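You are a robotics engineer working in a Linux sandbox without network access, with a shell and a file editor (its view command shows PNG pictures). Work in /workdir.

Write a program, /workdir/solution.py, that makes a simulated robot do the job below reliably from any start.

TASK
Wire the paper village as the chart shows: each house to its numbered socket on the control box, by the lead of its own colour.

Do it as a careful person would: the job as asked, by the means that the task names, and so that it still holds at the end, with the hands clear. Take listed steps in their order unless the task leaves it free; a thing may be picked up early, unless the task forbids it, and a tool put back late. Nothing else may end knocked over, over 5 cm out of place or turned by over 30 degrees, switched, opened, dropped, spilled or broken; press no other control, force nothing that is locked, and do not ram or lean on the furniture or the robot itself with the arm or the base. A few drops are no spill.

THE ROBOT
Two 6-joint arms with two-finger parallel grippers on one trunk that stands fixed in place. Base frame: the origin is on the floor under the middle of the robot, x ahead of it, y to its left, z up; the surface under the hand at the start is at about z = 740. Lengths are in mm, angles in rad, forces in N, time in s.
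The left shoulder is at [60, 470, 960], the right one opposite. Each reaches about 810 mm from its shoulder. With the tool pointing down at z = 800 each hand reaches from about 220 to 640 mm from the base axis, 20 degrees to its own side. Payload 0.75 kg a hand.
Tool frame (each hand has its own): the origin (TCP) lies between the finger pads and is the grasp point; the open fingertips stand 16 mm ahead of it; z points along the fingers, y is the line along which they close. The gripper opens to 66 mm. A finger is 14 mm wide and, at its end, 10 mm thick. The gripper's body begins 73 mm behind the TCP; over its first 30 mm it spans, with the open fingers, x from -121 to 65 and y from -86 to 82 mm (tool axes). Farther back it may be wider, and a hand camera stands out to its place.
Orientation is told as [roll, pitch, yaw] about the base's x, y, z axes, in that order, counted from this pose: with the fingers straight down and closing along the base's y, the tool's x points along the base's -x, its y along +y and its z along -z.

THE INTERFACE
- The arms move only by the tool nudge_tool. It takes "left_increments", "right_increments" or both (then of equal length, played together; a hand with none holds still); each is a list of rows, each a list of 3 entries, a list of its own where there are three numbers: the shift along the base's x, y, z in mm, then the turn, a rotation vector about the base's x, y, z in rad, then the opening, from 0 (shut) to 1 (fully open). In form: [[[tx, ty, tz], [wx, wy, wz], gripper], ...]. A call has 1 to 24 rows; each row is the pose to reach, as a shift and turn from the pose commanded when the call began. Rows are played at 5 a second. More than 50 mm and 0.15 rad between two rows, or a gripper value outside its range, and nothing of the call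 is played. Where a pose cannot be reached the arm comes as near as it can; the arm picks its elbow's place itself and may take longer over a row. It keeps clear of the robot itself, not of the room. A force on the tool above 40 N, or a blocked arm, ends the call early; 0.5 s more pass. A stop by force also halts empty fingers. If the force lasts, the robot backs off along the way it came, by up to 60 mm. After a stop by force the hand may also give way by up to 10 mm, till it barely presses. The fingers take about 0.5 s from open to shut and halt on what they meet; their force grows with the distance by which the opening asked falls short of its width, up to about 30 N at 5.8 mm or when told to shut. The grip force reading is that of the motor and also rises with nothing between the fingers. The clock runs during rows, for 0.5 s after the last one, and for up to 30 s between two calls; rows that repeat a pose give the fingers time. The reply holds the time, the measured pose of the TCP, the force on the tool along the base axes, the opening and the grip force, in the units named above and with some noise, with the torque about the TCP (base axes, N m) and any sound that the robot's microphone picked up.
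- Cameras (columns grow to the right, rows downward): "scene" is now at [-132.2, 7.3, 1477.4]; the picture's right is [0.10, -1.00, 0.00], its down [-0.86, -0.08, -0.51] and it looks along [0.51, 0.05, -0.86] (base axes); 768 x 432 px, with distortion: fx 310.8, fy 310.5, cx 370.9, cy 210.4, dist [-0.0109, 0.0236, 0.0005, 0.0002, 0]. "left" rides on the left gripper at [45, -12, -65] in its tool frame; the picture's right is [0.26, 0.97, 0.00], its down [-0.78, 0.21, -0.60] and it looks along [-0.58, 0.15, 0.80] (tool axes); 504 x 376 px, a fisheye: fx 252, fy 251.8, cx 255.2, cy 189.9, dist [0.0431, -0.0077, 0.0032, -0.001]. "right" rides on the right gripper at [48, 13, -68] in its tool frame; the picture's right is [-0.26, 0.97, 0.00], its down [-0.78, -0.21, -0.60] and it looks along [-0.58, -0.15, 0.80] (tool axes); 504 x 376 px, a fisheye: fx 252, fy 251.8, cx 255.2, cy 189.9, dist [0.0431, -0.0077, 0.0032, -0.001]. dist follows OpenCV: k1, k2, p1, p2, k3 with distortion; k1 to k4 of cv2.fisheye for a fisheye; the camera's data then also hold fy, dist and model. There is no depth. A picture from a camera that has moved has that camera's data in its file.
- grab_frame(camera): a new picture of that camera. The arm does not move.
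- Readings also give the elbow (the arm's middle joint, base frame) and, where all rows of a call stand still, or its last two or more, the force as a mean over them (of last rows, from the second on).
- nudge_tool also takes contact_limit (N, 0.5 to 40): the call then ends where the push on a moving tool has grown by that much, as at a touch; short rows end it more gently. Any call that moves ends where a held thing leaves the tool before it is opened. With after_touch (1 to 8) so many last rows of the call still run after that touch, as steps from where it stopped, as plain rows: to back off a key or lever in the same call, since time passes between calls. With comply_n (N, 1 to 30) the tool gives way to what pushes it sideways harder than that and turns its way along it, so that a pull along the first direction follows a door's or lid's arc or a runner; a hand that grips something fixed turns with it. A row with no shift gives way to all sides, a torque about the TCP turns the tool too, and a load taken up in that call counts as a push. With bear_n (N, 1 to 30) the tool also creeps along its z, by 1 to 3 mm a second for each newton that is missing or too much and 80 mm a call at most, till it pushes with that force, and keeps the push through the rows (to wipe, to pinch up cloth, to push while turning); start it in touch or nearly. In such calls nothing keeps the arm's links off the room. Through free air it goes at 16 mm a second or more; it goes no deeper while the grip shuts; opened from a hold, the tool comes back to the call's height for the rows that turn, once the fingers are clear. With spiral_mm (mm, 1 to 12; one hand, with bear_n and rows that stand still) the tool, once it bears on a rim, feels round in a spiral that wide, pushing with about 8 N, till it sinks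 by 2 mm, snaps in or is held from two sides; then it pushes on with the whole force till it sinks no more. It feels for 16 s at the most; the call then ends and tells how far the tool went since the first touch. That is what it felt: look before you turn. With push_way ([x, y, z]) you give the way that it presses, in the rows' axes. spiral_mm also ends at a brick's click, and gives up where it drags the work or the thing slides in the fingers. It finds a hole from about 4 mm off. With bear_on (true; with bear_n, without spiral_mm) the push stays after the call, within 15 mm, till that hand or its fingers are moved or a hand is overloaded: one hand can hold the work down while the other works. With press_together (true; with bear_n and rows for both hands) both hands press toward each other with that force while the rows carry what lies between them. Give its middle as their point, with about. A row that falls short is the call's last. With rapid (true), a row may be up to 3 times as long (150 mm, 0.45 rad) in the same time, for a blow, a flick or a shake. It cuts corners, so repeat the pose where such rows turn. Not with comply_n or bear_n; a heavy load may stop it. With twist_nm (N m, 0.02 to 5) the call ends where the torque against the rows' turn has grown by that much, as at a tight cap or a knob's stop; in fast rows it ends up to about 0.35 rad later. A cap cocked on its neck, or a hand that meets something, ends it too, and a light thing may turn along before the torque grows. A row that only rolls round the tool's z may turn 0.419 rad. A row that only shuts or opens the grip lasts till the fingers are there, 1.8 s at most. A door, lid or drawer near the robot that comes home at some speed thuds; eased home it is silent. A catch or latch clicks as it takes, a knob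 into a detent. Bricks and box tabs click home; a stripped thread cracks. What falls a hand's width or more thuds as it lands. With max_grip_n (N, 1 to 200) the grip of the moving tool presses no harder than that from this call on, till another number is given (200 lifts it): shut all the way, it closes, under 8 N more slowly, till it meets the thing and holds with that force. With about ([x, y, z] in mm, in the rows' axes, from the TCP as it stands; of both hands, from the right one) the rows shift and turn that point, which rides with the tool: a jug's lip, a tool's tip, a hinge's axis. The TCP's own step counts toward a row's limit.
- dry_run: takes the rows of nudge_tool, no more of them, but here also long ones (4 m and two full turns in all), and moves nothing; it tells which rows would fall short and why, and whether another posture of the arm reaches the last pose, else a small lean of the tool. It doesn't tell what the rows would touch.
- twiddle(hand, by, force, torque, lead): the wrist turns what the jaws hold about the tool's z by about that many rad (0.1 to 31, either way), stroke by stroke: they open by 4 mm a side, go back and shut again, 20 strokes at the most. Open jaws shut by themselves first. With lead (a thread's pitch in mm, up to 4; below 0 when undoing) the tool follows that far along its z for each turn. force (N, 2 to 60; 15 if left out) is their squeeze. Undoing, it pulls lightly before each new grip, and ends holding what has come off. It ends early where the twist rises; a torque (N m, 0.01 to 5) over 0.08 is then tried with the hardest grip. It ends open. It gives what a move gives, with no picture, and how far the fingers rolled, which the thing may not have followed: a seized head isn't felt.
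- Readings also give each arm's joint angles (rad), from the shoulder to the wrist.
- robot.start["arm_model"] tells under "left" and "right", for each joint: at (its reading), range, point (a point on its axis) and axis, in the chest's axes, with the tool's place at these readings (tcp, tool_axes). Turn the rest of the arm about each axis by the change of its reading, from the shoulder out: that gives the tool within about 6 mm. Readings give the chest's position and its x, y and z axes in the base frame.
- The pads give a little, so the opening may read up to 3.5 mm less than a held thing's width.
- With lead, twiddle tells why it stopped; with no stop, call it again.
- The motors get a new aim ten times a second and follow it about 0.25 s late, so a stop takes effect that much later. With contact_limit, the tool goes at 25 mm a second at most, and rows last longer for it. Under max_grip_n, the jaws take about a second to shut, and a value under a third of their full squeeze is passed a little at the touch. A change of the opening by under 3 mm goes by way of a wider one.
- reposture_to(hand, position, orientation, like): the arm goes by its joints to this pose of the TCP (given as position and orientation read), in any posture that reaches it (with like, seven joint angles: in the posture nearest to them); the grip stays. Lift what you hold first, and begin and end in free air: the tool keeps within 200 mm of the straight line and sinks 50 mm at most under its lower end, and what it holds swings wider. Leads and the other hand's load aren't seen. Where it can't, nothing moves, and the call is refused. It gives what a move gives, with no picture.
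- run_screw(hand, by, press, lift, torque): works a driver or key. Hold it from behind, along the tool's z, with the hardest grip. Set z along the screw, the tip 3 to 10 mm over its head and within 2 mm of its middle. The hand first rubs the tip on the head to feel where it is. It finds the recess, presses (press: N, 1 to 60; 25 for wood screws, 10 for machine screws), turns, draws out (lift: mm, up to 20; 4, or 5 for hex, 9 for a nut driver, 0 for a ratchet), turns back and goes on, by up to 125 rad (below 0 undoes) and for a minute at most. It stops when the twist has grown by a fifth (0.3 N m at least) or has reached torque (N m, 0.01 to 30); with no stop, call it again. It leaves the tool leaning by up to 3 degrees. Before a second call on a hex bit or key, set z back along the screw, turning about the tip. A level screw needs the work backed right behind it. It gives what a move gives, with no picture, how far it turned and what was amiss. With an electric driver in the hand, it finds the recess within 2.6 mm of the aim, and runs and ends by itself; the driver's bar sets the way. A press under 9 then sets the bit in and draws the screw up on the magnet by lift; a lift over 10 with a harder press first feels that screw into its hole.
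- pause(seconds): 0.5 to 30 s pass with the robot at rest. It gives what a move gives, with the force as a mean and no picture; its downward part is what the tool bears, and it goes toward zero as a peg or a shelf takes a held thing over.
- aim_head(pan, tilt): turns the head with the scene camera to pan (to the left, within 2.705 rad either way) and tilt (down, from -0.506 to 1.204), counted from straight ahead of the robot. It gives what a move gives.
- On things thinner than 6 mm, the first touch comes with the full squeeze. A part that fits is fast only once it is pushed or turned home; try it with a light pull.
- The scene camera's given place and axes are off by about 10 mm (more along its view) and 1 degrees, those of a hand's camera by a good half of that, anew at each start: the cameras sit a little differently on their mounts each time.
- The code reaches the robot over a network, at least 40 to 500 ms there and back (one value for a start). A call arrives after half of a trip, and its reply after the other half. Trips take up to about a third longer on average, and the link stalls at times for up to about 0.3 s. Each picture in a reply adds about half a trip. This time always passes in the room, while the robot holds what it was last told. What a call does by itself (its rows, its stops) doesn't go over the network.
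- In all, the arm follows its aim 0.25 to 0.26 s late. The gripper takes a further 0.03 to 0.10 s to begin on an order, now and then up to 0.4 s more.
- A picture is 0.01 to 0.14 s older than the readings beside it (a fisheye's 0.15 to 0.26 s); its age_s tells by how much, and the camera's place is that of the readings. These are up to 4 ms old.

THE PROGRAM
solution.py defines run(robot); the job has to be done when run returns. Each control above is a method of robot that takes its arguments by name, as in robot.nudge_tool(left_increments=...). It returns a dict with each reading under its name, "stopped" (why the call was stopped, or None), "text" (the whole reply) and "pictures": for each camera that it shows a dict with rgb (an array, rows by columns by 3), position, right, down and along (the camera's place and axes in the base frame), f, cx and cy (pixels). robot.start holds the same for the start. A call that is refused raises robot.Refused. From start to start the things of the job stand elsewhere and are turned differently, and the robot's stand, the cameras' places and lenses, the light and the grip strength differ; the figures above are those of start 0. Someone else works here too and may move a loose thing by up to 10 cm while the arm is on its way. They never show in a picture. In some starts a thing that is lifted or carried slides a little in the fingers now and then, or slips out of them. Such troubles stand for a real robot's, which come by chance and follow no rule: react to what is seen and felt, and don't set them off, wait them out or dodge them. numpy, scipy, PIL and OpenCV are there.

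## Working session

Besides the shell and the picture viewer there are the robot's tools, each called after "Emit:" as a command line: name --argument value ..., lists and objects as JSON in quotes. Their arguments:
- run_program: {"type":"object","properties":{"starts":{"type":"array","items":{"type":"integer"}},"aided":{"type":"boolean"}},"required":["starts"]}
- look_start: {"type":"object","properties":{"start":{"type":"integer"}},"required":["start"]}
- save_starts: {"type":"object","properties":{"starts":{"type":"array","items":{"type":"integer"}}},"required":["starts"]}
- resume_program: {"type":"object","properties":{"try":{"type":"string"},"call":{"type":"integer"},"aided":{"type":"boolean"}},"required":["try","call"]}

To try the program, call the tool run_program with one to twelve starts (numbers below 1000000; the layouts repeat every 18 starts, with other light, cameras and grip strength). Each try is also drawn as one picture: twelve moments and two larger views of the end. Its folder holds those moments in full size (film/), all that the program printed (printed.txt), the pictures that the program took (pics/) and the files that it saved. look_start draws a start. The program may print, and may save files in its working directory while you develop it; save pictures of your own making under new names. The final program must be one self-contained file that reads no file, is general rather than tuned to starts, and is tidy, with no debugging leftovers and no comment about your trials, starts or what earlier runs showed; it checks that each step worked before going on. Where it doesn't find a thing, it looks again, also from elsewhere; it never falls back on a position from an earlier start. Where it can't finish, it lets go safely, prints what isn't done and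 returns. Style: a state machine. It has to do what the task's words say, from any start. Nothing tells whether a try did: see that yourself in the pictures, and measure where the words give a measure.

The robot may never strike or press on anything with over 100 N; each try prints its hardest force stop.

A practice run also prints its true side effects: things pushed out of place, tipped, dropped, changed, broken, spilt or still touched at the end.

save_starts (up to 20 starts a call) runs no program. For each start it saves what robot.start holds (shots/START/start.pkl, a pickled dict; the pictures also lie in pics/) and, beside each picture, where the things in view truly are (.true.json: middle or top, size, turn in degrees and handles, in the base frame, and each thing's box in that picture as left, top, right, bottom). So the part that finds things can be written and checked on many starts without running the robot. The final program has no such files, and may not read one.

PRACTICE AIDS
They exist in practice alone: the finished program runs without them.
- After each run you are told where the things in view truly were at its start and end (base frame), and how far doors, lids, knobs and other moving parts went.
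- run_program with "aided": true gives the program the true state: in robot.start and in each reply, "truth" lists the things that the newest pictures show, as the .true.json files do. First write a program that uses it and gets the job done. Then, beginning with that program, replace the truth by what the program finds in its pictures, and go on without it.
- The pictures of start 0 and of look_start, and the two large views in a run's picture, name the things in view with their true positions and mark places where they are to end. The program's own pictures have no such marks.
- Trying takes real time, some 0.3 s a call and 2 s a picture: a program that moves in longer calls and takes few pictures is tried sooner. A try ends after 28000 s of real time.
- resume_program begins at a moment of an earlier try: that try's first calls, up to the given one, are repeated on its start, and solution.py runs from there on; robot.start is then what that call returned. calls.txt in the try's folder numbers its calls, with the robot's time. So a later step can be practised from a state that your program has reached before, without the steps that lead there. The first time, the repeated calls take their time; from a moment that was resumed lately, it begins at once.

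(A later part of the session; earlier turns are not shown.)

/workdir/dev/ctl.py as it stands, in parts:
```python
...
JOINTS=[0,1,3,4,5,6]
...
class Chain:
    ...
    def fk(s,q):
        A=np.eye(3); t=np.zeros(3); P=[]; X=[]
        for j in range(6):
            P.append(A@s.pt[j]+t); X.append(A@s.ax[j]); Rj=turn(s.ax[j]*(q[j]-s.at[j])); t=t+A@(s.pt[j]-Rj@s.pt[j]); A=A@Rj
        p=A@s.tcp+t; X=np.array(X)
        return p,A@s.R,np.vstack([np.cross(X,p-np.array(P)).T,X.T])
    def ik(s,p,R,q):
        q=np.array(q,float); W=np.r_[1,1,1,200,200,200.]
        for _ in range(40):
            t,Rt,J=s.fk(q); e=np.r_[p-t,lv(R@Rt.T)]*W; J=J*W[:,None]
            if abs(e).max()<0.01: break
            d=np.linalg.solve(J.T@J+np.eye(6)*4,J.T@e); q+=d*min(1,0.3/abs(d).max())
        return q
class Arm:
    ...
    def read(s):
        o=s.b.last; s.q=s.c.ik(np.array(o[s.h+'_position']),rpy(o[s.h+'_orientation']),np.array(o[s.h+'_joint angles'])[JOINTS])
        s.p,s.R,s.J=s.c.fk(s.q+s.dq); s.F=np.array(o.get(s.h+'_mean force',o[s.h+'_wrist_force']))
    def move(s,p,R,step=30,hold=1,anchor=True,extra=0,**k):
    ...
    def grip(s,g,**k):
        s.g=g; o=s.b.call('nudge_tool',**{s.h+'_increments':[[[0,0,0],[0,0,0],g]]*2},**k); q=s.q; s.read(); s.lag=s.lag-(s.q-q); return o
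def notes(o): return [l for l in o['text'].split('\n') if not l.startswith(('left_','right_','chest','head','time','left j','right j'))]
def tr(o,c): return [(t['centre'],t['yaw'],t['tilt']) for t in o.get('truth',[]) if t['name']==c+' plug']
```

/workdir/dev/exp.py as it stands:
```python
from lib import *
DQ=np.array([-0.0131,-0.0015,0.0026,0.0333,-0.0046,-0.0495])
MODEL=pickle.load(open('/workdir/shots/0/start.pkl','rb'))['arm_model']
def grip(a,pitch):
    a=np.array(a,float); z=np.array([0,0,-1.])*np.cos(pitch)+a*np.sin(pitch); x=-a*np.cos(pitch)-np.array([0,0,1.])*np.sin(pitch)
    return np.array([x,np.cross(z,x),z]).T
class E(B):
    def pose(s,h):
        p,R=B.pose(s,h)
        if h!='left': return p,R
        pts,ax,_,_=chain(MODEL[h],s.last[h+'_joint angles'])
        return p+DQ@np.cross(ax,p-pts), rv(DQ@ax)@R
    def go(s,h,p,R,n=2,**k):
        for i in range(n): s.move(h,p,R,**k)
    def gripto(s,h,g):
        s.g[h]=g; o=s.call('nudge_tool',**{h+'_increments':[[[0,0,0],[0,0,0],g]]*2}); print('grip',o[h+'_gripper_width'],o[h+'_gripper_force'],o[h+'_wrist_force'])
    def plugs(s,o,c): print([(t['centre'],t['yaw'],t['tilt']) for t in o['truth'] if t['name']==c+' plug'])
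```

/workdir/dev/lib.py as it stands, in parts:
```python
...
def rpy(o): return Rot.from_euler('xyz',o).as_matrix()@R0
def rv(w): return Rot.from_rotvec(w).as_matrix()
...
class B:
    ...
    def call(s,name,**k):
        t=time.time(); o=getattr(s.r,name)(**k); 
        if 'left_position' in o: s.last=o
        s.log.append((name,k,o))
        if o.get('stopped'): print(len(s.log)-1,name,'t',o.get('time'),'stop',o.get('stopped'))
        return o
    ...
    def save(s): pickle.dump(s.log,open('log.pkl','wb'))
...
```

```bash
cd /workdir; head -5 runs/010_start0/printed.txt; cat > dev/id3.py <<'E'
from ctl import *
np.set_printoptions(suppress=True,precision=2,linewidth=220)
L=pickle.load(open('/workdir/runs/010_start0/log.pkl','rb')); h='left'; c=Chain(L[0][2]['arm_model'][h],np.array([0,0,960.]))
o=L[0][2]; cp=np.array(o[h+'_position']); cR=rpy([0,0,0]); A=[];b=[];T=[];AT=[]
for i,(n,k,o) in enumerate(L):
    if n=='nudge_tool' and h+'_increments' in k: r=k[h+'_increments'][-1]; cp=cp+r[0]; cR=rv(r[1])@cR
    if h+'_position' not in o or i<19: continue
    q=np.array(o[h+'_joint angles'])[JOINTS]; qm=c.ik(np.array(o[h+'_position']),rpy(o[h+'_orientation']),q); qc=c.ik(cp,cR,q)
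    J=c.fk(qm)[2]; J[:3]/=1000; F=np.array(o.get(h+'_mean force',o[h+'_wrist_force'])); 
    print(i,'lag',(qc-qm)*1e3,'JF',-J[:3].T@F,'T',o[h+'_torque'])
    G=np.linalg.inv(J.T); A.append(np.hstack([-G[:3]*(qc-qm),np.eye(3)])); b.append(F); AT.append(np.hstack([-G[3:]*(qc-qm),np.eye(3)])); T.append(o[h+'_torque'])
A=np.vstack(A); b=np.concatenate(b); x=np.linalg.lstsq(A,b,rcond=None)[0]; print(h,x,(b-A@x).reshape(-1,3).std(0))
E
cd dev; python id3.py
```

```text
  settle [[0.6, -1.4, 0.6], [-1.4, 1.7, -0.5], [2.1, -2.2, 1.1], [-0.3, 0.9, -0.6]] [ 5.5 12.5  5.1]
down [-0.3  0.3  0.5] [-3.4  5.9  9.3]
shut [-2.7 -0.4  0.2] [-5.8  3.8 11.9] 11.8 [([289.0, 228.0, 747.0], 12.0, 91), ([372.0, -288.0, 747.0], 6.0, 90)]
[292.8 224.3 817. ] [([292.0, 228.0, 807.0], 12.0, 91), ([374.0, -282.0, 747.0], 14.0, 90)]
  settle [[0.5, 1.4, -0.2], [-0.5, -0.3, -0.1]] [ 5.6 12.5  5.1]
19 lag [ -3.16  16.57 -12.33 -26.22 -19.53  33.  ] JF [ 0.15 -0.4  -1.95 -0.19 -1.02 -0.  ] T [-0.05, -0.05, 0.05]
20 lag [ -4.2   18.95 -13.48 -26.97 -20.41  34.78] JF [ 0.33 -0.07 -1.78 -0.13 -1.04 -0.  ] T [-0.02, -0.03, 0.01]
21 lag [ -5.44  19.22 -16.36 -24.72 -18.56  31.08] JF [-0.36 -0.75 -2.08 -0.32 -0.93 -0.  ] T [-0.08, -0.05, 0.0]
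22 lag [ -6.97  17.33 -13.41 -25.83 -23.41  28.94] JF [-0.02  0.45 -1.93 -0.21 -1.21 -0.  ] T [-0.1, -0.09, 0.05]
23 lag [ -7.8   18.3  -15.23 -27.38 -24.45  30.12] JF [-0.06  0.15 -2.03 -0.23 -1.19 -0.  ] T [-0.09, -0.08, 0.01]
24 lag [ -9.64  20.41 -19.5  -25.27 -23.19  26.1 ] JF [-0.32  0.33 -2.68 -0.35 -1.57 -0.  ] T [-0.05, -0.08, 0.01]
25 lag [-10.93  20.04 -17.04 -27.38 -30.51  27.13] JF [-0.34  0.84 -3.11 -0.4  -1.96 -0.  ] T [-0.06, -0.15, 0.07]
26 lag [-12.17  20.44 -17.31 -28.22 -33.8   26.67] JF [-0.92  0.93 -3.89 -0.6  -2.36 -0.  ] T [-0.04, -0.18, 0.09]
27 lag [-14.03  21.55 -19.   -28.45 -36.65  24.95] JF [-0.75  1.11 -4.38 -0.62 -2.73 -0.  ] T [-0.05, -0.17, 0.11]
28 lag [-13.31  20.19 -16.99 -25.56 -36.19  23.39] JF [-0.87  0.83 -3.39 -0.54 -2.08 -0.  ] T [0.01, -0.1, 0.06]
29 lag [-12.93  22.04 -19.51 -31.98 -35.92  30.62] JF [-0.54  1.09 -4.2  -0.55 -2.67 -0.  ] T [-0.02, -0.16, 0.11]
30 lag [-16.55  24.17 -23.58 -28.36 -38.76  25.7 ] JF [-1.3   1.66 -4.41 -0.73 -2.86 -0.  ] T [-0.04, -0.17, 0.1]
31 lag [-19.42  24.27 -23.32 -30.95 -46.61  23.32] JF [-1.43  2.98 -5.42 -0.85 -3.82 -0.  ] T [-0.05, -0.2, 0.07]
32 lag [-21.56  27.33 -29.34 -31.33 -45.28  24.63] JF [-2.06  2.66 -5.79 -1.03 -3.88 -0.  ] T [-0.05, -0.19, 0.12]
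34 lag [-17.5   21.85 -18.21 -38.31 -50.64  33.6 ] JF [-2.05  4.74 -2.63 -0.66 -2.57 -0.  ] T [0.21, 0.04, 0.15]
35 lag [-14.02  18.01 -11.01 -39.65 -50.68  35.98] JF [-1.88  4.16 -1.69 -0.53 -1.88 -0.  ] T [0.23, 0.08, 0.12]
36 lag [-13.1   16.07 -10.16 -28.4  -43.6   23.78] JF [-1.66  4.79  0.17 -0.27 -0.95 -0.  ] T [0.25, 0.08, 0.17]
37 lag [ -9.42  14.66  -8.75 -26.06 -35.83  27.2 ] JF [-1.56  4.11  0.48 -0.22 -0.58 -0.  ] T [0.22, 0.04, 0.11]
38 lag [ -5.68  11.74  -4.19 -26.27 -31.96  31.3 ] JF [-1.4   3.77  1.11 -0.12 -0.14 -0.  ] T [0.13, 0.04, 0.06]
39 lag [ -2.82   9.84  -2.2  -20.95 -25.4   27.81] JF [-0.45  3.16  1.9   0.16  0.35  0.  ] T [0.1, 0.01, 0.03]
40 lag [  0.9    6.92   3.06 -22.4  -23.28  31.21] JF [-0.64  3.29  2.84  0.23  0.88  0.  ] T [0.08, -0.02, 0.02]
41 lag [  4.38   4.48   6.26 -20.39 -18.05  31.17] JF [-0.27  1.88  3.07  0.31  1.31  0.  ] T [0.03, -0.05, -0.01]
42 lag [  7.62   2.91   7.47 -14.57 -10.63  31.21] JF [0.21 1.98 4.27 0.54 1.88 0.  ] T [0.04, 0.0, -0.03]
43 lag [ 11.58   0.56  10.3  -14.02  -5.12  33.67] JF [0.65 1.03 4.63 0.65 2.23 0.  ] T [0.04, -0.02, -0.1]
44 lag [  8.57   2.18   6.89 -13.79  -7.13  30.25] JF [0.49 1.27 3.22 0.47 1.4  0.  ] T [-0.04, -0.18, -0.17]
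45 lag [  5.89   3.67  -1.52 -23.1  -17.89  32.79] JF [-0.71  0.12  1.46  0.02  0.9   0.  ] T [-0.01, -0.04, -0.07]
46 lag [  7.7   -0.89  -0.97 -25.51 -20.55  34.58] JF [0.32 0.2  1.63 0.25 0.8  0.  ] T [0.03, 0.03, -0.03]
47 lag [  8.25  -3.85  -2.34 -25.41 -18.37  35.82] JF [ 0.46 -0.48  1.45  0.25  0.85  0.  ] T [0.05, 0.06, -0.01]
48 lag [  8.77  -6.38  -2.14 -24.6  -18.25  35.07] JF [-0.28 -0.42  1.72  0.13  1.1   0.  ] T [0.08, 0.06, 0.03]
49 lag [  9.13  -4.95  -4.16 -23.99 -18.4   34.78] JF [-0.09 -0.38  1.88  0.19  1.14  0.  ] T [0.09, 0.07, 0.01]
50 lag [  8.67  -5.3   -2.57 -25.19 -19.53  35.68] JF [ 0.03 -0.32  1.85  0.21  1.09  0.  ] T [0.02, 0.05, -0.02]
51 lag [  7.38  -6.13   0.02 -26.6  -21.37  36.14] JF [-0.33 -0.3   1.74  0.12  1.08  0.  ] T [0.05, 0.08, 0.0]
left [  60.79  195.11  125.9  -133.83   48.41   24.7     5.19   -5.2     0.34] [2.52 1.84 3.05]
```

```bash
cd /workdir; cat runs/010_start0/calls.txt | sed -n 12,22p | cut -c1-120; cat > solution.py <<'E'
import sys; sys.path.insert(0,'/workdir/dev')
from ctl import *
np.set_printoptions(suppress=True,precision=1,linewidth=200)
KJ=np.array([130,300,240,150,115,100.])
def run(robot):
    b=B(robot); A=Arm(b,'left',DQ); A.g=0; A.lag=np.array([0,.012,0,0,0,0])
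    th=np.radians(20); a=np.array([1.,0,0]); R=grip(a,th)
    hole=np.array([470.6,169.7,772.3]); tcp=hole-a*23-R[:,2]*11+[0,-0.4,0.5]
    for dy,dz in [(0,0),(2,0),(-2,0),(0,2),(0,-2),(3,0),(-3,0),(0,3),(0,-3),(4,0),(-4,0),(0,4),(0,-4)]:
        d=np.array([0,dy,dz])
        A.move(tcp+d+[-12,0,0],R); A.move(tcp+d+[-7,0,0],R); A.move(tcp+d+[-4,0,0],R);  A.move(tcp+d+[-2,0,0],R); e0=A.p-tcp
        o=A.move(tcp+d+[3,0,0],R,step=2,anchor=False); e1=A.p-tcp; F1=A.F
        ex=A.J[:3].T@(a*16)/1000/KJ
        o=A.move(tcp+d+[12,0,0],R,step=2,anchor=False,extra=ex); e2=A.p-tcp
        print((dy,dz),e0,e1,F1,e2,A.F,tr(o,'yellow')[:1],notes(o))
        o=A.move(tcp+d+[-6,0,0],R,step=3,anchor=False,extra=-ex*0.7*(e2[0]>9))
    b.save()
E
```

```text
12 19.1 s nudge_tool
13 19.3 s grab_frame
14 23.4 s nudge_tool
15 25.0 s nudge_tool
16 26.3 s nudge_tool
17 27.7 s nudge_tool
18 28.0 s grab_frame
19 29.5 s nudge_tool
20 30.8 s nudge_tool
21 31.9 s nudge_tool
22 33.1 s nudge_tool
```

Emit:
resume_program --try "runs/010_start0" --call 17 --aided true

```text
start 0: the program ran to its end; ended at 217 s after 91 calls; force stops 0; side effects: vl yellow lead a is still touched; picture: runs/011_start0/film.png
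truly, at the start (base frame, mm): green lead middle [228.0, -10.0, 743.0]; green plug middle [230.0, 253.0, 746.0], turned 0.0 degrees; green plug middle [226.0, -273.0, 746.0], turned 0.0 degrees; red lead middle [382.0, -164.0, 743.0]; red plug middle [422.0, 94.0, 746.0], turned -1.0 degrees; red plug middle [331.0, -421.0, 746.0], turned -11.0 degrees; pink lead middle [370.0, 73.0, 743.0]; pink plug middle [421.0, 330.0, 747.0], turned -9.0 degrees; pink plug middle [316.0, -182.0, 746.0], turned -2.0 degrees; yellow lead middle [323.0, -30.0, 743.0]; yellow plug middle [292.0, 229.0, 746.0], turned 10.0 degrees; yellow plug middle [372.0, -288.0, 746.0], turned 6.0 degrees; blue lead middle [432.0, -84.0, 743.0]; blue plug middle [443.0, 179.0, 746.0], turned -1.0 degrees; blue plug middle [421.0, -346.0, 746.0], turned -2.0 degrees; wiring chart middle [683.0, -10.0, 903.0], turned -91.0 degrees
truly, at the end (base frame, mm): green lead middle [228.0, -10.0, 743.0]; green plug middle [230.0, 253.0, 746.0], turned 0.0 degrees; green plug middle [226.0, -273.0, 746.0], turned 0.0 degrees; red lead middle [382.0, -164.0, 743.0]; red plug middle [422.0, 94.0, 747.0], turned -1.0 degrees; red plug middle [331.0, -421.0, 747.0], turned -11.0 degrees; pink lead middle [371.0, 73.0, 743.0]; pink plug middle [421.0, 330.0, 747.0], turned -9.0 degrees; pink plug middle [316.0, -183.0, 747.0], turned -5.0 degrees; yellow lead middle [346.0, -28.0, 746.0]; yellow plug middle [442.0, 171.0, 772.0], turned -79.0 degrees; yellow plug middle [374.0, -282.0, 747.0], turned 14.0 degrees; blue lead middle [432.0, -84.0, 743.0]; blue plug middle [443.0, 179.0, 746.0], turned -1.0 degrees; blue plug middle [421.0, -346.0, 746.0], turned -2.0 degrees; wiring chart middle [683.0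, -10.0, 903.0], turned -91.0 degrees
(0, 0) [-1.4  0.3  0. ] [1.8 0.2 0.6] [-6.3  4.1  2. ] [11.4  0.2  0.5] [-20.3   8.1   4.6] [([458.0, 170.0, 774.0], -89.0, 90)] ['heard: snap']
(2, 0) [-2.5  2.2  0.4] [ 2.5  2.  -0.3] [-5.4  3.2  2.5] [11.3  0.2  0.2] [-16.5   6.2   4. ] [([458.0, 170.0, 774.0], -89.0, 90)] ['heard: snap']
(-2, 0) [-3.3 -2.9 -0.1] [ 2.6 -1.7 -0.3] [-6.3  4.1  1.1] [ 4.1 -2.  -0.9] [-28.4  12.   11.4] [([450.0, 168.0, 773.0], -87.0, 91)] []
(0, 2) [-2.1 -0.1  2.5] [2.5 0.  1.1] [-5.   4.4  1.8] [11.5  0.  -0. ] [-17.6   6.3   1.7] [([458.0, 170.0, 774.0], -86.0, 92)] ['heard: snap']
(0, -2) [-1.4 -0.9 -0.7] [ 2.4 -0.7 -2.2] [-4.5  2.5  3.4] [ 4.  -1.1 -3.1] [-27.4  12.    9.5] [([450.0, 169.0, 771.0], -82.0, 94)] []
(3, 0) [-1.8  2.4  0.5] [ 2.3  3.4 -0.4] [-6.4  3.5  1.4] [11.6  0.7 -1.3] [-15.3   4.3  -0.5] [([457.0, 170.0, 772.0], -81.0, 95)] ['heard: snap']
(-3, 0) [-1.4 -3.6  0.6] [ 1.6 -2.3 -1.4] [-3.5  4.   1.9] [11.7 -0.2 -1.4] [-18.9   6.7   3.9] [([457.0, 170.0, 772.0], -81.0, 95)] ['heard: snap']
(0, 3) [-1.8 -0.4  3.6] [2.7 0.6 2.1] [-5.6  3.3  2.1] [10.5  0.2 -0.8] [-13.3   3.6  -3.1] [([456.0, 170.0, 773.0], -84.0, 93)] ['heard: snap']
(0, -3) [-1.3  0.1 -3.5] [ 2.3 -0.1 -2.4] [-2.9  2.   1.4] [11.6  0.1 -1.5] [-19.2   6.8   5.5] [([457.0, 170.0, 772.0], -81.0, 95)] ['heard: snap']
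(4, 0) [-2.2  5.   0.1] [2.  3.2 0. ] [-4.9  3.3  1.5] [11.4  0.6 -0.7] [-12.1   1.9  -1.8] [([457.0, 170.0, 773.0], -84.0, 94)] ['heard: snap']
(-4, 0) [-2.  -3.5 -0.8] [ 2.7 -5.1 -0.1] [-5.7  3.7  1.2] [ 3.3 -7.1 -1.4] [-24.7   8.8   6.8] [([449.0, 162.0, 772.0], -85.0, 93)] []
(0, 4) [-3.4  0.1  2.5] [ 2.5 -0.7  4.6] [-3.5  3.6  1.8] [ 3.9 -3.3  2.3] [-25.7   8.7   6.1] [([449.0, 166.0, 776.0], -85.0, 93)] []
(0, -4) [-1.5 -0.2 -4. ] [ 2.1 -0.  -4.3] [-4.2  3.1  2.1] [ 4.1 -1.2 -3.8] [-27.1  12.5   8.2] [([449.0, 169.0, 770.0], -84.0, 93)] []
```

```bash
cd /workdir; cat > dev/show11.py <<'E'
from ctl import *
np.set_printoptions(suppress=True,precision=1,linewidth=220)
L=pickle.load(open('/workdir/runs/011_start0/log.pkl','rb')); h='left'; c=Chain(L[0][2]['arm_model'][h],np.array([0,0,960.]))
for i,(n,k,o) in enumerate(L[:60]):
    if h+'_position' not in o: continue
    q=np.array(o[h+'_joint angles'])[JOINTS]; qm=c.ik(np.array(o[h+'_position']),rpy(o[h+'_orientation']),q)
    p,R,J=c.fk(qm+DQ); a=-R[:,0]*np.cos(.349)+R[:,2]*np.sin(.349)
    print(i,p+R[:,2]*11+a,'yaw %.1f up %.1f'%(np.degrees(np.arctan2(a[1],a[0])),np.degrees(np.arcsin(a[2]))),tr(o,'yellow')[:1],o['left_gripper_width'],o['left_wrist_force'],qm*57.3,notes(o))
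E
cd dev; python show11.py | cut -c1-220
```

```text
0 [443.9 169.6 772.2] yaw 0.1 up -0.2 [([442.0, 170.0, 773.0], -89.0, 90)] 11.6 [-3.1, 3.1, 1.7] [ 44.7  33.6  99.8 -26.4  34.7  65.6] []
1 [437.  166.  774.2] yaw -0.8 up 0.3 [([435.0, 166.0, 775.0], -89.0, 91)] 11.6 [4.2, -2.7, -3.3] [ 45.7  32.8 101.1 -27.4  34.   66.8] []
2 [440.6 168.8 773.1] yaw 0.1 up 0.0 [([439.0, 169.0, 774.0], -88.0, 90)] 11.6 [-3.9, 3.2, 2.0] [ 45.1  33.2 100.6 -26.9  34.4  66.7] []
3 [443.9 168.3 772.6] yaw 0.1 up 0.1 [([442.0, 168.0, 773.0], -88.0, 90)] 11.6 [-4.7, 3.9, 1.6] [ 45.   33.7  99.7 -26.9  34.9  66.3] []
4 [447.2 169.6 772.8] yaw 0.1 up 0.2 [([445.0, 170.0, 774.0], -88.0, 91)] 11.6 [-3.2, 2.7, 0.8] [ 44.6  33.9  99.3 -27.   35.   65.9] []
5 [450.3 169.5 773.3] yaw -0.1 up -0.2 [([449.0, 170.0, 774.0], -89.0, 90)] 11.6 [-6.3, 4.1, 2.0] [ 44.1  34.1  98.5 -25.8  35.3  64.3] []
6 [459.9 169.4 773.3] yaw 0.1 up -0.5 [([458.0, 170.0, 774.0], -89.0, 90)] 11.6 [-20.3, 8.1, 4.6] [ 43.1  35.1  96.5 -24.3  35.9  62.2] ['heard: snap']
7 [429.6 166.7 766.9] yaw -1.0 up -1.2 [([428.0, 167.0, 767.0], -92.0, 89)] 11.6 [5.4, -4.6, -3.9] [ 46.2  33.6 101.1 -26.2  34.9  65.9] ['heard: pop']
8 [437.6 172.9 772.9] yaw -0.0 up -0.3 [([436.0, 173.0, 774.0], -89.0, 90)] 11.6 [3.9, -5.4, -2.7] [ 45.   32.6 101.6 -26.7  34.2  66.3] []
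9 [441.7 169.7 773.8] yaw 0.1 up 0.1 [([440.0, 170.0, 774.0], -88.0, 90)] 11.6 [-4.4, 3.8, 1.4] [ 44.9  33.1 100.7 -27.   34.2  66.5] []
10 [443.8 170.9 771.9] yaw -0.0 up 0.2 [([442.0, 171.0, 773.0], -88.0, 91)] 11.6 [-4.0, 3.5, 1.4] [ 44.7  33.5 100.3 -27.3  34.3  66.4] []
11 [446.1 171.5 773.2] yaw -0.2 up -0.1 [([444.0, 172.0, 774.0], -89.0, 90)] 11.6 [-3.7, 4.2, 1.2] [ 44.3  33.4 100.  -26.3  34.4  65. ] []
12 [451.1 171.4 772.5] yaw 0.3 up 0.0 [([449.0, 171.0, 773.0], -89.0, 90)] 11.6 [-5.4, 3.2, 2.5] [ 44.   34.2  98.7 -26.4  35.2  65. ] []
13 [459.8 169.5 772.9] yaw 0.2 up -0.4 [([458.0, 170.0, 774.0], -89.0, 90)] 11.6 [-16.5, 6.2, 4.0] [ 43.2  35.2  96.5 -24.7  36.   62.6] ['heard: snap']
14 [430.1 170.1 767.1] yaw -0.5 up -1.1 [([428.0, 171.0, 768.0], -91.0, 90)] 11.6 [5.2, -3.8, -4.6] [ 46.   33.4 101.4 -26.9  35.1  66.7] ['heard: pop']
15 [437.6 167.6 772.8] yaw 0.1 up 0.1 [([436.0, 168.0, 773.0], -88.0, 91)] 11.6 [0.5, -2.5, -3.4] [ 45.6  33.1 100.8 -27.5  34.6  67.6] []
16 [441.3 168.4 772.6] yaw 0.1 up -0.1 [([439.0, 169.0, 773.0], -88.0, 91)] 11.6 [-4.0, 3.8, 1.5] [ 45.2  33.5 100.  -26.9  35.1  66.4] []
17 [444.9 166.7 773. ] yaw -0.0 up 0.1 [([443.0, 167.0, 774.0], -88.0, 91)] 11.6 [-3.3, 3.7, 2.1] [ 44.9  33.8  99.5 -26.6  34.6  66. ] []
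18 [445.3 166.4 772.6] yaw -0.1 up -0.2 [([443.0, 166.0, 773.0], -89.0, 91)] 11.6 [-4.4, 4.0, 1.8] [ 44.8  34.   99.1 -26.   35.1  65.2] []
19 [451.2 167.7 772.5] yaw 0.1 up -0.2 [([449.0, 168.0, 773.0], -88.0, 91)] 11.6 [-6.3, 4.1, 1.1] [ 44.4  34.6  97.7 -25.9  36.   64.6] []
20 [452.5 167.4 771.9] yaw 0.5 up -1.1 [([450.0, 168.0, 773.0], -87.0, 91)] 11.6 [-28.4, 12.0, 11.4] [ 44.1  35.1  96.7 -24.6  37.1  63.4] []
21 [444.9 169.2 773.2] yaw 0.3 up -0.0 [([443.0, 169.0, 774.0], -82.0, 94)] 11.6 [4.4, -3.6, -3.0] [ 44.8  33.7  99.5 -26.8  35.2  66.2] []
22 [438.7 171.3 775.8] yaw 0.3 up 0.3 [([437.0, 172.0, 776.0], -81.0, 94)] 11.6 [5.3, -3.4, -3.1] [ 45.3  32.6 101.2 -27.8  34.9  67.6] []
23 [440.3 167.8 773.6] yaw 0.1 up -0.1 [([438.0, 168.0, 774.0], -83.0, 94)] 11.6 [-4.7, 4.0, 1.1] [ 45.2  33.1 100.5 -26.5  34.4  66.4] []
24 [444.4 168.8 774.8] yaw 0.0 up 0.0 [([442.0, 169.0, 776.0], -82.0, 94)] 11.6 [-4.6, 3.2, 0.6] [ 44.8  33.4  99.8 -26.5  34.9  65.7] []
25 [446.5 169.2 775.3] yaw -0.1 up 0.0 [([444.0, 169.0, 776.0], -82.0, 94)] 11.6 [-4.2, 3.4, 2.7] [ 44.6  33.5  99.4 -26.3  35.1  65.2] []
26 [451.1 169.3 773.9] yaw -0.1 up -0.1 [([449.0, 170.0, 775.0], -83.0, 94)] 11.6 [-5.0, 4.4, 1.8] [ 44.1  34.1  98.5 -25.8  35.3  64.3] []
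27 [460.  169.4 772.7] yaw 0.3 up -0.6 [([458.0, 170.0, 774.0], -86.0, 92)] 11.6 [-17.6, 6.3, 1.7] [ 43.2  35.3  96.2 -24.3  36.3  62.4] ['heard: snap']
28 [429.4 167.3 768.5] yaw -0.9 up -1.2 [([427.0, 168.0, 769.0], -89.0, 91)] 11.6 [5.1, -5.3, -3.7] [ 46.1  33.3 101.2 -26.3  35.   65.9] ['heard: pop']
29 [436.7 171.6 769.9] yaw -0.1 up -0.2 [([435.0, 172.0, 771.0], -86.0, 92)] 11.6 [3.9, -3.8, -3.7] [ 45.2  33.1 101.5 -27.3  34.   67. ] []
30 [441.3 167.8 772. ] yaw -0.1 up 0.3 [([439.0, 168.0, 773.0], -85.0, 92)] 11.6 [-4.8, 3.5, 1.9] [ 45.2  33.4 100.5 -27.5  34.1  67. ] []
31 [445.3 169.1 769.7] yaw 0.2 up -0.1 [([443.0, 169.0, 771.0], -86.0, 92)] 11.6 [-5.0, 3.5, 1.3] [ 44.6  34.1  99.7 -26.6  34.2  66. ] []
32 [447.2 168.5 772.1] yaw 0.1 up -0.0 [([445.0, 169.0, 773.0], -85.0, 92)] 11.6 [-4.1, 2.7, 1.4] [ 44.6  34.1  99.1 -26.6  35.   65.7] []
33 [451.  168.6 770.7] yaw -0.5 up 0.2 [([449.0, 169.0, 771.0], -86.0, 92)] 11.6 [-4.5, 2.5, 3.4] [ 44.3  34.5  98.6 -26.6  34.6  64.8] []
34 [452.4 168.3 769.6] yaw -0.0 up -0.9 [([450.0, 169.0, 771.0], -82.0, 94)] 11.6 [-27.4, 12.0, 9.5] [ 44.   35.2  97.2 -24.9  36.3  63.3] []
35 [442.8 171.4 769.7] yaw -0.2 up 0.0 [([440.0, 172.0, 771.0], -76.0, 98)] 11.6 [4.1, -4.0, -3.4] [ 44.8  33.7 100.5 -27.3  34.2  66.3] []
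36 [437.3 174.4 772.5] yaw -0.2 up 0.0 [([435.0, 175.0, 773.0], -76.0, 98)] 11.6 [5.2, -3.9, -4.2] [ 45.   32.5 102.  -27.6  33.9  66.9] []
37 [440.3 170.4 772.1] yaw 0.1 up -0.1 [([438.0, 171.0, 773.0], -76.0, 98)] 11.6 [-4.5, 4.0, 1.9] [ 45.   33.2 100.8 -26.9  34.3  66.5] []
38 [444.5 172.4 772.6] yaw 0.1 up 0.1 [([442.0, 173.0, 774.0], -76.0, 98)] 11.6 [-3.8, 2.6, 0.5] [ 44.5  33.3 100.4 -27.   34.3  66. ] []
39 [446.8 171.6 773.3] yaw -0.1 up 0.1 [([444.0, 172.0, 774.0], -76.0, 98)] 11.6 [-4.8, 4.0, 1.8] [ 44.3  33.5 100.  -26.7  34.2  65.4] []
40 [450.9 172.7 772.4] yaw -0.1 up 0.0 [([449.0, 173.0, 773.0], -76.0, 98)] 11.6 [-6.4, 3.5, 1.4] [ 43.8  33.9  99.4 -26.2  34.3  64.5] []
41 [460.1 169.9 771.5] yaw -0.3 up -0.6 [([457.0, 170.0, 772.0], -81.0, 95)] 11.6 [-15.3, 4.3, -0.5] [ 42.9  35.2  96.8 -24.   35.3  61.5] ['heard: snap']
42 [429.6 170.  767.1] yaw -0.8 up -1.2 [([427.0, 170.0, 768.0], -83.0, 95)] 11.6 [3.1, -3.6, -3.3] [ 45.9  33.3 101.6 -26.4  34.8  66. ] ['heard: pop']
43 [439.3 165.7 773.6] yaw -0.3 up 0.2 [([437.0, 166.0, 775.0], -80.0, 96)] 11.6 [-0.1, -0.9, -2.8] [ 45.5  33.2 100.4 -27.1  34.4  66.8] []
44 [439.5 168.  771.4] yaw 0.2 up -0.1 [([437.0, 168.0, 772.0], -80.0, 96)] 11.6 [-4.7, 3.0, 1.5] [ 45.4  33.5 100.3 -27.1  34.8  67. ] []
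45 [443.9 165.9 773.1] yaw 0.2 up -0.1 [([441.0, 166.0, 774.0], -80.0, 96)] 11.6 [-5.0, 3.8, 1.5] [ 45.1  33.9  99.1 -26.5  35.5  66.1] []
46 [447.3 165.7 773.5] yaw 0.2 up 0.2 [([445.0, 166.0, 774.0], -80.0, 96)] 11.6 [-2.5, 1.1, 0.9] [ 44.8  34.   99.  -26.4  34.7  65.9] []
47 [450.2 167.  771.4] yaw -0.4 up -0.1 [([448.0, 167.0, 772.0], -81.0, 96)] 11.6 [-3.5, 4.0, 1.9] [ 44.5  34.6  98.1 -26.1  35.4  64.5] []
48 [460.1 169.2 771.3] yaw 0.2 up -0.8 [([457.0, 170.0, 772.0], -81.0, 95)] 11.6 [-18.9, 6.7, 3.9] [ 43.2  35.6  96.  -24.2  36.5  62.1] ['heard: snap']
49 [430.5 164.7 767.3] yaw -1.2 up -0.9 [([428.0, 165.0, 768.0], -83.0, 95)] 11.6 [4.8, -3.7, -4.1] [ 46.4  33.7 100.7 -26.6  35.1  66.1] ['heard: pop']
50 [437.5 170.4 774.9] yaw -0.4 up -0.1 [([435.0, 171.0, 776.0], -80.0, 96)] 11.6 [3.5, -4.4, -2.9] [ 45.2  32.5 101.4 -26.8  34.3  66.1] []
51 [440.  169.3 776.4] yaw 0.2 up 0.1 [([438.0, 170.0, 777.0], -80.0, 96)] 11.6 [-4.8, 4.1, 1.1] [ 45.2  32.7 100.6 -27.   35.   66.8] []
52 [444.  168.8 775.2] yaw 0.2 up -0.2 [([441.0, 169.0, 776.0], -80.0, 96)] 11.6 [-4.4, 2.6, 0.8] [ 44.8  33.3  99.7 -26.1  35.2  65.4] []
53 [446.8 168.9 776.4] yaw 0.0 up -0.1 [([444.0, 169.0, 777.0], -80.0, 96)] 11.6 [-4.4, 3.5, 1.8] [ 44.6  33.5  99.1 -26.1  35.6  65. ] []
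54 [451.3 169.9 774.9] yaw -0.1 up -0.1 [([449.0, 170.0, 776.0], -80.0, 96)] 11.6 [-5.6, 3.3, 2.1] [ 44.   34.   98.5 -25.8  35.4  64.1] []
55 [459.1 169.5 772. ] yaw -0.1 up -0.3 [([456.0, 170.0, 773.0], -84.0, 93)] 11.6 [-13.3, 3.6, -3.1] [ 43.3  35.2  96.8 -24.9  35.6  62.6] ['heard: snap']
56 [431.8 170.6 770.3] yaw -0.6 up -1.1 [([429.0, 171.0, 771.0], -86.0, 92)] 11.6 [5.1, -4.2, -4.3] [ 45.8  33.1 101.2 -26.5  35.6  66. ] ['heard: pop']
57 [436.  173.  768.3] yaw 0.0 up 0.1 [([433.0, 173.0, 769.0], -84.0, 94)] 11.6 [0.0, -1.4, 0.6] [ 45.3  33.1 102.1 -28.4  33.4  68.1] []
58 [442.4 167.1 770.8] yaw -0.2 up 0.2 [([440.0, 167.0, 772.0], -84.0, 94)] 11.6 [-5.2, 3.7, 1.2] [ 45.2  33.8  99.9 -27.3  34.4  66.7] []
59 [444.7 168.8 770.2] yaw 0.1 up -0.1 [([442.0, 169.0, 771.0], -84.0, 93)] 11.6 [-4.0, 2.8, 1.9] [ 44.7  34.   99.7 -26.6  34.4  66. ] []
```

```bash
cd /workdir; cat > solution.py <<'E'
import sys; sys.path.insert(0,'/workdir/dev')
from ctl import *
np.set_printoptions(suppress=True,precision=1,linewidth=200)
KJ=np.array([130,300,240,150,115,100.])
def run(robot):
    b=B(robot); A=Arm(b,'left',DQ); A.g=0; A.lag=np.array([0,.012,0,0,0,0])
    th=np.radians(20); a=np.array([1.,0,0]); R=grip(a,th)
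    hole=np.array([470.6,169.7,772.3]); tcp=hole-a*23-R[:,2]*11+[0,-0.2,1]
    for dy,dz in [(0,0),(2.5,0),(-2.5,0),(0,2.5),(0,-2.5),(3.5,0),(-3.5,0),(0,3.5),(0,-3.5),(3,3),(-3,3),(3,-3)]:
        d=np.array([0,dy,dz])
        A.move(tcp+d+[-12,0,0],R); A.move(tcp+d+[-7,0,0],R); A.move(tcp+d+[-3,0,0],R);  o=A.move(tcp+d+[0,0,0],R); e0=A.p-tcp; t0=o['time']; t=tr(o,'yellow')[:1]
        o=b.call('nudge_tool',left_increments=[[[0,0,0],[0,0,0],0]]*6,bear_n=16,push_way=[1,0,0],spiral_mm=4); A.read(); e2=A.p-tcp
        print((dy,dz),e0,t,e2,A.F,tr(o,'yellow')[:1],notes(o),round(o['time']-t0,1))
        o=b.call('nudge_tool',left_increments=[[[-5*i,0,0],[0,0,0],0] for i in range(1,9 if e2[0]>7 else 5)]); A.read(); A.lag=A.play*np.array([1,-1,1,0,0,0])
    b.save()
E
```

```text
(no output)
```

Emit:
resume_program --try "runs/010_start0" --call 17 --aided true

```text
start 0: the program ran to its end; ended at 208 s after 72 calls; force stops 0; side effects: vl yellow lead a is still touched; picture: runs/012_start0/film.png
truly, at the start (base frame, mm): green lead middle [228.0, -10.0, 743.0]; green plug middle [230.0, 253.0, 746.0], turned 0.0 degrees; green plug middle [226.0, -273.0, 746.0], turned 0.0 degrees; red lead middle [382.0, -164.0, 743.0]; red plug middle [422.0, 94.0, 746.0], turned -1.0 degrees; red plug middle [331.0, -421.0, 746.0], turned -11.0 degrees; pink lead middle [370.0, 73.0, 743.0]; pink plug middle [421.0, 330.0, 747.0], turned -9.0 degrees; pink plug middle [316.0, -182.0, 746.0], turned -2.0 degrees; yellow lead middle [323.0, -30.0, 743.0]; yellow plug middle [292.0, 229.0, 746.0], turned 10.0 degrees; yellow plug middle [372.0, -288.0, 746.0], turned 6.0 degrees; blue lead middle [432.0, -84.0, 743.0]; blue plug middle [443.0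, 179.0, 746.0], turned -1.0 degrees; blue plug middle [421.0, -346.0, 746.0], turned -2.0 degrees; wiring chart middle [683.0, -10.0, 903.0], turned -91.0 degrees
truly, at the end (base frame, mm): green lead middle [228.0, -10.0, 743.0]; green plug middle [230.0, 253.0, 746.0], turned 0.0 degrees; green plug middle [226.0, -273.0, 746.0], turned 0.0 degrees; red lead middle [382.0, -164.0, 743.0]; red plug middle [422.0, 94.0, 747.0], turned -1.0 degrees; red plug middle [331.0, -421.0, 747.0], turned -11.0 degrees; pink lead middle [371.0, 73.0, 743.0]; pink plug middle [421.0, 330.0, 747.0], turned -9.0 degrees; pink plug middle [316.0, -183.0, 747.0], turned -5.0 degrees; yellow lead middle [337.0, -27.0, 745.0]; yellow plug middle [419.0, 173.0, 767.0], turned -79.0 degrees; yellow plug middle [374.0, -282.0, 747.0], turned 14.0 degrees; blue lead middle [432.0, -84.0, 743.0]; blue plug middle [443.0, 179.0, 746.0], turned -1.0 degrees; blue plug middle [421.0, -346.0, 746.0], turned -2.0 degrees; wiring chart middle [683.0, -10.0, 903.0], turned -91.0 degrees
 one'] 11.0
47 nudge_tool t 143.6 stop stopped in row 6 (left hand): it sank and bears again, or is held from two sides; the commanded pose is now the measured one
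(0, 3.5) [-1.4  1.2  2.3] [([444.0, 171.0, 776.0], -82.0, 95)] [12.2  0.1 -0.9] [-11.3   5.2   4.7] [([458.0, 170.0, 773.0], -87.0, 92)] ['the left tool went since the first touch: [5.8, -0.1, 0.6]', 'heard: snap', 'stopped in row 6 (left hand): it sank and bears again, or is held from two sides; the commanded pose is now the measured one'] 5.9
53 nudge_tool t 158.6 stop stopped in row 6 (left hand): it sank and bears again, or is held from two sides; the commanded pose is now the measured one
(0, -3.5) [-0.4 -0.4 -3.4] [([445.0, 169.0, 771.0], -84.0, 94)] [12.1 -0.1 -1.7] [-11.7   4.4   5.1] [([457.0, 170.0, 772.0], -82.0, 95)] ['the left tool went since the first touch: [8.2, 0.3, 1.7]', 'heard: snap', 'stopped in row 6 (left hand): it sank and bears again, or is held from two sides; the commanded pose is now the measured one'] 7.0
59 nudge_tool t 171.3 stop stopped in row 6 (left hand): it sank and bears again, or is held from two sides; the commanded pose is now the measured one
(3, 3) [0.3 3.  2.3] [([446.0, 173.0, 776.0], -78.0, 97)] [12.2 -0.1 -1.1] [-12.2   6.1   3.5] [([458.0, 170.0, 773.0], -85.0, 93)] ['the left tool went since the first touch: [6.1, -0.2, 0.7]', 'heard: snap', 'stopped in row 6 (left hand): it sank and bears again, or is held from two sides; the commanded pose is now the measured one'] 4.9
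65 nudge_tool t 188.5 stop stopped in row 6 (left hand): it sank and bears again, or is held from two sides; the commanded pose is now the measured one
(-3, 3) [-0.9 -2.3  3.3] [([445.0, 167.0, 777.0], -82.0, 95)] [13.   0.7 -0.1] [-11.8   2.1   0.4] [([458.0, 170.0, 774.0], -91.0, 90)] ['the left tool went since the first touch: [9.8, 4.8, -0.4]', 'heard: snap', 'stopped in row 6 (left hand): it sank and bears again, or is held from two sides; the commanded pose is now the measured one'] 9.3
71 nudge_tool t 205.9 stop stopped in row 6 (left hand): it sank and bears again, or is held from two sides; the commanded pose is now the measured one
(3, -3) [ 0.4  3.6 -3.3] [([446.0, 173.0, 771.0], -83.0, 94)] [12.  -0.1 -2.9] [-12.7   4.    5.8] [([457.0, 170.0, 771.0], -77.0, 98)] ['the left tool went since the first touch: [7.8, -0.4, 0.5]', 'heard: snap', 'stopped in row 6 (left hand): it sank and bears again, or is held from two sides; the commanded pose is now the measured one'] 9.6
```

```bash
cd /workdir; grep -v nudge_tool runs/012_start0/printed.txt | sed 's/stopped in row 6 (left hand)://; s/; the commanded pose is now the measured one//; s/the left tool went since the first touch//' | cut -c1-260
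```

```text
(0, 0) [0.4 0.5 0.5] [([447.0, 170.0, 774.0], -89.0, 90)] [11.3  0.   0.4] [-12.5   6.6   4.9] [([458.0, 170.0, 774.0], -93.0, 89)] [': [6.1, 0.1, 0.5]', 'heard: snap', ' it sank and bears again, or is held from two sides'] 4.5
(2.5, 0) [0.2 1.6 0.8] [([447.0, 171.0, 775.0], -88.0, 91)] [11.5 -0.1  0.6] [-12.3   6.3   4.8] [([458.0, 170.0, 774.0], -94.0, 88)] [': [6.1, -0.1, 0.4]', 'heard: snap', ' it sank and bears again, or is held from two sides'] 4.5
(-2.5, 0) [-0.3 -2.5 -0.2] [([446.0, 167.0, 774.0], -90.0, 90)] [12.7  0.2 -0.1] [-13.1   2.3  -0.1] [([458.0, 170.0, 774.0], -90.0, 91)] [': [10.6, 4.6, 2.7]', 'heard: snap', ' it sank and bears again, or is held from two sides'] 15.5
(0, 2.5) [ 0.2 -0.   2.7] [([446.0, 170.0, 777.0], -81.0, 95)] [12.   0.1 -0.7] [-12.2   6.7   3.9] [([458.0, 170.0, 773.0], -86.0, 92)] [': [6.1, 0.1, 0.6]', 'heard: snap', ' it sank and bears again, or is held from two sides'] 4.5
(0, -2.5) [ 0.4 -0.5 -2.1] [([446.0, 169.0, 772.0], -82.0, 94)] [11.9 -0.2 -1.6] [-12.    6.3   5.7] [([457.0, 170.0, 772.0], -81.0, 95)] [': [7.8, 1.5, 0.8]', 'heard: snap', ' it sank and bears again, or is held from two sides'] 6.4
(3.5, 0) [0.7 2.  0.1] [([447.0, 172.0, 775.0], -79.0, 97)] [11.9  0.  -1.3] [-11.    5.8   4.4] [([458.0, 170.0, 773.0], -85.0, 93)] [': [5.7, 0.0, 0.6]', 'heard: snap', ' it sank and bears again, or is held from two sides'] 3.9
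(-3.5, 0) [-0.9 -4.4 -0.6] [([445.0, 166.0, 774.0], -82.0, 94)] [13.1  0.1  0.1] [-12.5   2.3  -0.4] [([458.0, 170.0, 774.0], -91.0, 89)] [': [10.3, 5.0, 2.9]', 'heard: snap', ' it sank and bears again, or is held from two sides'] 11.0
(0, 3.5) [-1.4  1.2  2.3] [([444.0, 171.0, 776.0], -82.0, 95)] [12.2  0.1 -0.9] [-11.3   5.2   4.7] [([458.0, 170.0, 773.0], -87.0, 92)] [': [5.8, -0.1, 0.6]', 'heard: snap', ' it sank and bears again, or is held from two sides'] 5.9
(0, -3.5) [-0.4 -0.4 -3.4] [([445.0, 169.0, 771.0], -84.0, 94)] [12.1 -0.1 -1.7] [-11.7   4.4   5.1] [([457.0, 170.0, 772.0], -82.0, 95)] [': [8.2, 0.3, 1.7]', 'heard: snap', ' it sank and bears again, or is held from two sides'] 7.0
(3, 3) [0.3 3.  2.3] [([446.0, 173.0, 776.0], -78.0, 97)] [12.2 -0.1 -1.1] [-12.2   6.1   3.5] [([458.0, 170.0, 773.0], -85.0, 93)] [': [6.1, -0.2, 0.7]', 'heard: snap', ' it sank and bears again, or is held from two sides'] 4.9
(-3, 3) [-0.9 -2.3  3.3] [([445.0, 167.0, 777.0], -82.0, 95)] [13.   0.7 -0.1] [-11.8   2.1   0.4] [([458.0, 170.0, 774.0], -91.0, 90)] [': [9.8, 4.8, -0.4]', 'heard: snap', ' it sank and bears again, or is held from two sides'] 9.3
(3, -3) [ 0.4  3.6 -3.3] [([446.0, 173.0, 771.0], -83.0, 94)] [12.  -0.1 -2.9] [-12.7   4.    5.8] [([457.0, 170.0, 771.0], -77.0, 98)] [': [7.8, -0.4, 0.5]', 'heard: snap', ' it sank and bears again, or is held from two sides'] 9.6
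```

```bash
cd /workdir; cat > dev/lay.py <<'E'
import json,glob,pickle,numpy as np
def things(s):
    T={}
    for f in sorted(glob.glob(f'/workdir/shots/{s}/pics/*.true.json')):
        for t in json.load(open(f))['things']: T[(t['name'],tuple(t['centre']))]=t
    return list(T.values())
if __name__=='__main__':
  for s in range(18):
    T=things(s); S=pickle.load(open(f'/workdir/shots/{s}/start.pkl','rb'))
    print(s,[(t['centre'],t['yaw']) for t in T if 'chart' in t['name']],S['chest position'],np.round(S['left_position']),np.round(S['right_position']))
    print('    ',' '.join('%s(%d,%d,%d|%d)'%(t['name'][0],*t['centre'],t['yaw']) for t in sorted(T,key=lambda t:(t['centre'][1]<-60,t['name'])) if 'plug' in t['name']))
E
python dev/lay.py
```

```text
0 [([683.0, -10.0, 903.0], -91.0)] [0.1, 0.0, 960.0] [ 346.   75. 1026.] [ 360. -210. 1056.]
     b(443,179,746|-1) g(230,253,746|0) p(421,330,747|-9) r(422,94,746|-1) y(292,229,746|10) b(421,-346,746|-2) g(226,-273,746|0) p(316,-182,746|-2) r(331,-421,746|-11) y(372,-288,746|6)
1 [([705.0, -58.0, 903.0], -90.0)] [0.1, 0.1, 960.0] [ 346.   72. 1026.] [ 302. -185. 1073.]
     b(433,188,746|0) g(257,280,746|-1) p(305,269,747|2) r(262,57,746|23) y(352,93,746|6) b(430,-337,746|0) g(244,-245,746|-1) p(280,-252,747|-21) r(327,-460,747|3) y(409,-430,746|6)
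2 [([735.0, -146.0, 903.0], -80.0)] [0.0, 0.0, 960.0] [ 352.   20. 1024.] [ 282. -215. 1152.]
     b(386,272,746|5) g(247,101,746|-1) p(307,178,746|-5) r(313,249,746|4) y(354,112,746|5) b(430,-252,746|5) g(238,-424,746|-1) p(262,-345,746|-5) r(348,-271,746|9) y(332,-411,746|-2)
3 [] [0.0, 0.1, 960.2] [ 283.   59. 1057.] [ 309. -173. 1106.]
     b(435,243,746|0) g(227,247,746|3) p(272,239,746|5) r(396,301,746|-11) y(327,264,746|3) b(431,-282,746|0) g(250,-278,746|3) p(317,-284,746|5) r(294,-211,747|-13) y(355,-255,746|0)
4 [([697.0, -18.0, 903.0], -88.0)] [0.1, -0.0, 960.3] [ 343.   84. 1026.] [ 302. -184. 1103.]
     b(429,196,746|1) g(236,266,746|1) p(320,168,746|0) r(280,253,746|0) y(354,208,746|2) b(437,-329,746|1) g(239,-260,746|1) p(315,-358,746|0) r(281,-273,746|0) y(367,-317,746|2)
5 [] [-0.0, -0.1, 960.2] [ 284.   54. 1080.] [ 356. -218. 1060.]
     b(455,186,746|-2) g(301,82,746|8) p(427,296,746|-6) r(345,27,747|11) y(423,169,747|-1) b(440,-339,746|1) g(373,-439,746|8) p(369,-224,746|-1) r(465,-486,746|13) y(381,-350,747|-3)
6 [([747.0, 69.0, 903.0], -84.0)] [-0.2, 0.1, 960.1] [ 333.  118. 1026.] [ 353. -223. 1028.]
     b(430,201,746|0) g(258,210,746|0) p(322,313,747|2) r(299,67,746|4) y(355,175,746|-4) b(430,-324,746|0) g(252,-315,746|0) p(342,-211,747|1) r(383,-450,746|9) y(302,-346,746|-4)
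7 [] [0.0, -0.1, 959.9] [ 332.  123. 1026.] [ 345. -237. 1090.]
     b(371,232,746|2) g(321,368,746|-10) p(361,370,746|-4) r(299,122,746|6) y(356,164,746|6) b(459,-285,747|4) g(227,-149,746|-10) p(320,-154,746|-4) r(350,-401,746|6) y(410,-356,746|5)
8 [([708.0, -94.0, 903.0], -93.0)] [-0.1, -0.1, 960.0] [ 350.   43. 1025.] [ 294. -196. 1094.]
     b(385,142,746|4) g(243,176,746|0) p(412,293,746|3) r(298,178,746|-2) y(334,206,746|2) b(423,-383,746|4) g(244,-350,746|0) p(436,-232,746|3) r(278,-347,746|-2) y(346,-319,746|2)
9 [] [0.1, -0.1, 960.1] [ 334.  115. 1027.] [ 309. -172. 1118.]
     b(433,142,746|-4) g(267,134,747|0) p(374,328,746|-7) r(226,214,746|4) y(315,229,746|-21) b(393,-382,746|-4) g(233,-388,746|-4) p(313,-193,746|-2) r(266,-306,746|3) y(363,-258,746|-9)
10 [] [-0.0, -0.0, 960.0] [ 330.  128. 1050.] [ 313. -164. 1087.]
     b(471,213,746|2) g(333,317,746|-4) p(379,123,746|-4) r(337,105,746|10) y(412,212,746|-2) b(483,-313,746|2) g(296,-207,746|-4) p(322,-398,746|-6) r(450,-406,746|12) y(385,-310,746|5)
11 [([735.0, -115.0, 903.0], -82.0)] [0.0, 0.2, 960.0] [ 346.   68. 1025.] [ 396. -236. 1027.]
     b(361,200,746|8) g(235,202,746|1) p(334,125,746|0) r(273,227,746|1) y(429,123,746|-3) b(441,-314,747|3) g(242,-324,746|1) p(335,-401,746|0) r(282,-298,746|1) y(402,-397,746|-1)
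12 [] [-0.0, -0.0, 959.9] [ 288.   -2. 1024.] [ 315. -276. 1113.]
     b(394,111,746|-5) g(224,42,746|1) p(330,80,746|-4) r(440,-11,747|-8) y(382,11,746|1) b(381,-410,750|4) g(232,-484,746|1) p(293,-444,746|-4) r(366,-533,747|-8) y(419,-484,747|-20)
13 [] [-0.1, -0.0, 960.1] [ 346.   70. 1025.] [ 318. -153. 1027.]
     b(420,168,746|1) g(320,324,746|-8) p(317,204,746|-6) r(274,144,746|-3) y(359,137,746|3) b(431,-357,746|1) g(246,-196,747|-7) p(262,-319,746|-6) r(251,-378,746|-1) y(389,-388,746|3)
14 [] [-0.1, -0.1, 960.1] [ 278.   80. 1087.] [ 299. -189. 1079.]
     b(411,200,746|8) g(262,267,746|-4) p(327,103,746|22) r(277,135,746|5) y(378,314,746|4) b(414,-320,746|3) g(227,-257,746|-4) p(382,-414,746|-3) r(324,-389,746|5) y(453,-193,746|-11)
15 [([827.0, -154.0, 903.0], -88.0)] [0.1, -0.0, 960.0] [ 342.   92. 1026.] [ 420. -263. 1027.]
     b(482,237,746|0) g(377,266,746|-8) p(384,153,746|-1) r(327,176,746|-13) y(436,89,746|-5) b(480,-289,746|0) g(277,-244,746|-11) p(369,-373,746|-1) r(299,-344,746|-7) y(392,-435,746|-5)
16 [] [0.1, -0.1, 960.1] [ 282.   67. 1078.] [ 364. -204. 1027.]
     b(406,188,746|3) g(224,162,746|3) p(442,114,746|2) r(344,320,746|10) y(350,208,747|1) b(435,-335,746|4) g(248,-363,746|3) p(362,-390,746|-9) r(460,-188,747|5) y(355,-318,746|-2)
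17 [([697.0, -121.0, 903.0], -91.0)] [-0.0, -0.0, 960.1] [ 340.   98. 1026.] [ 345. -236. 1092.]
     b(415,322,746|2) g(405,117,746|-20) p(311,323,747|2) r(271,235,746|-5) y(357,247,747|-4) b(428,-203,746|2) g(345,-403,746|-1) p(322,-196,747|-12) r(225,-288,746|-5) y(311,-276,747|-4)
```

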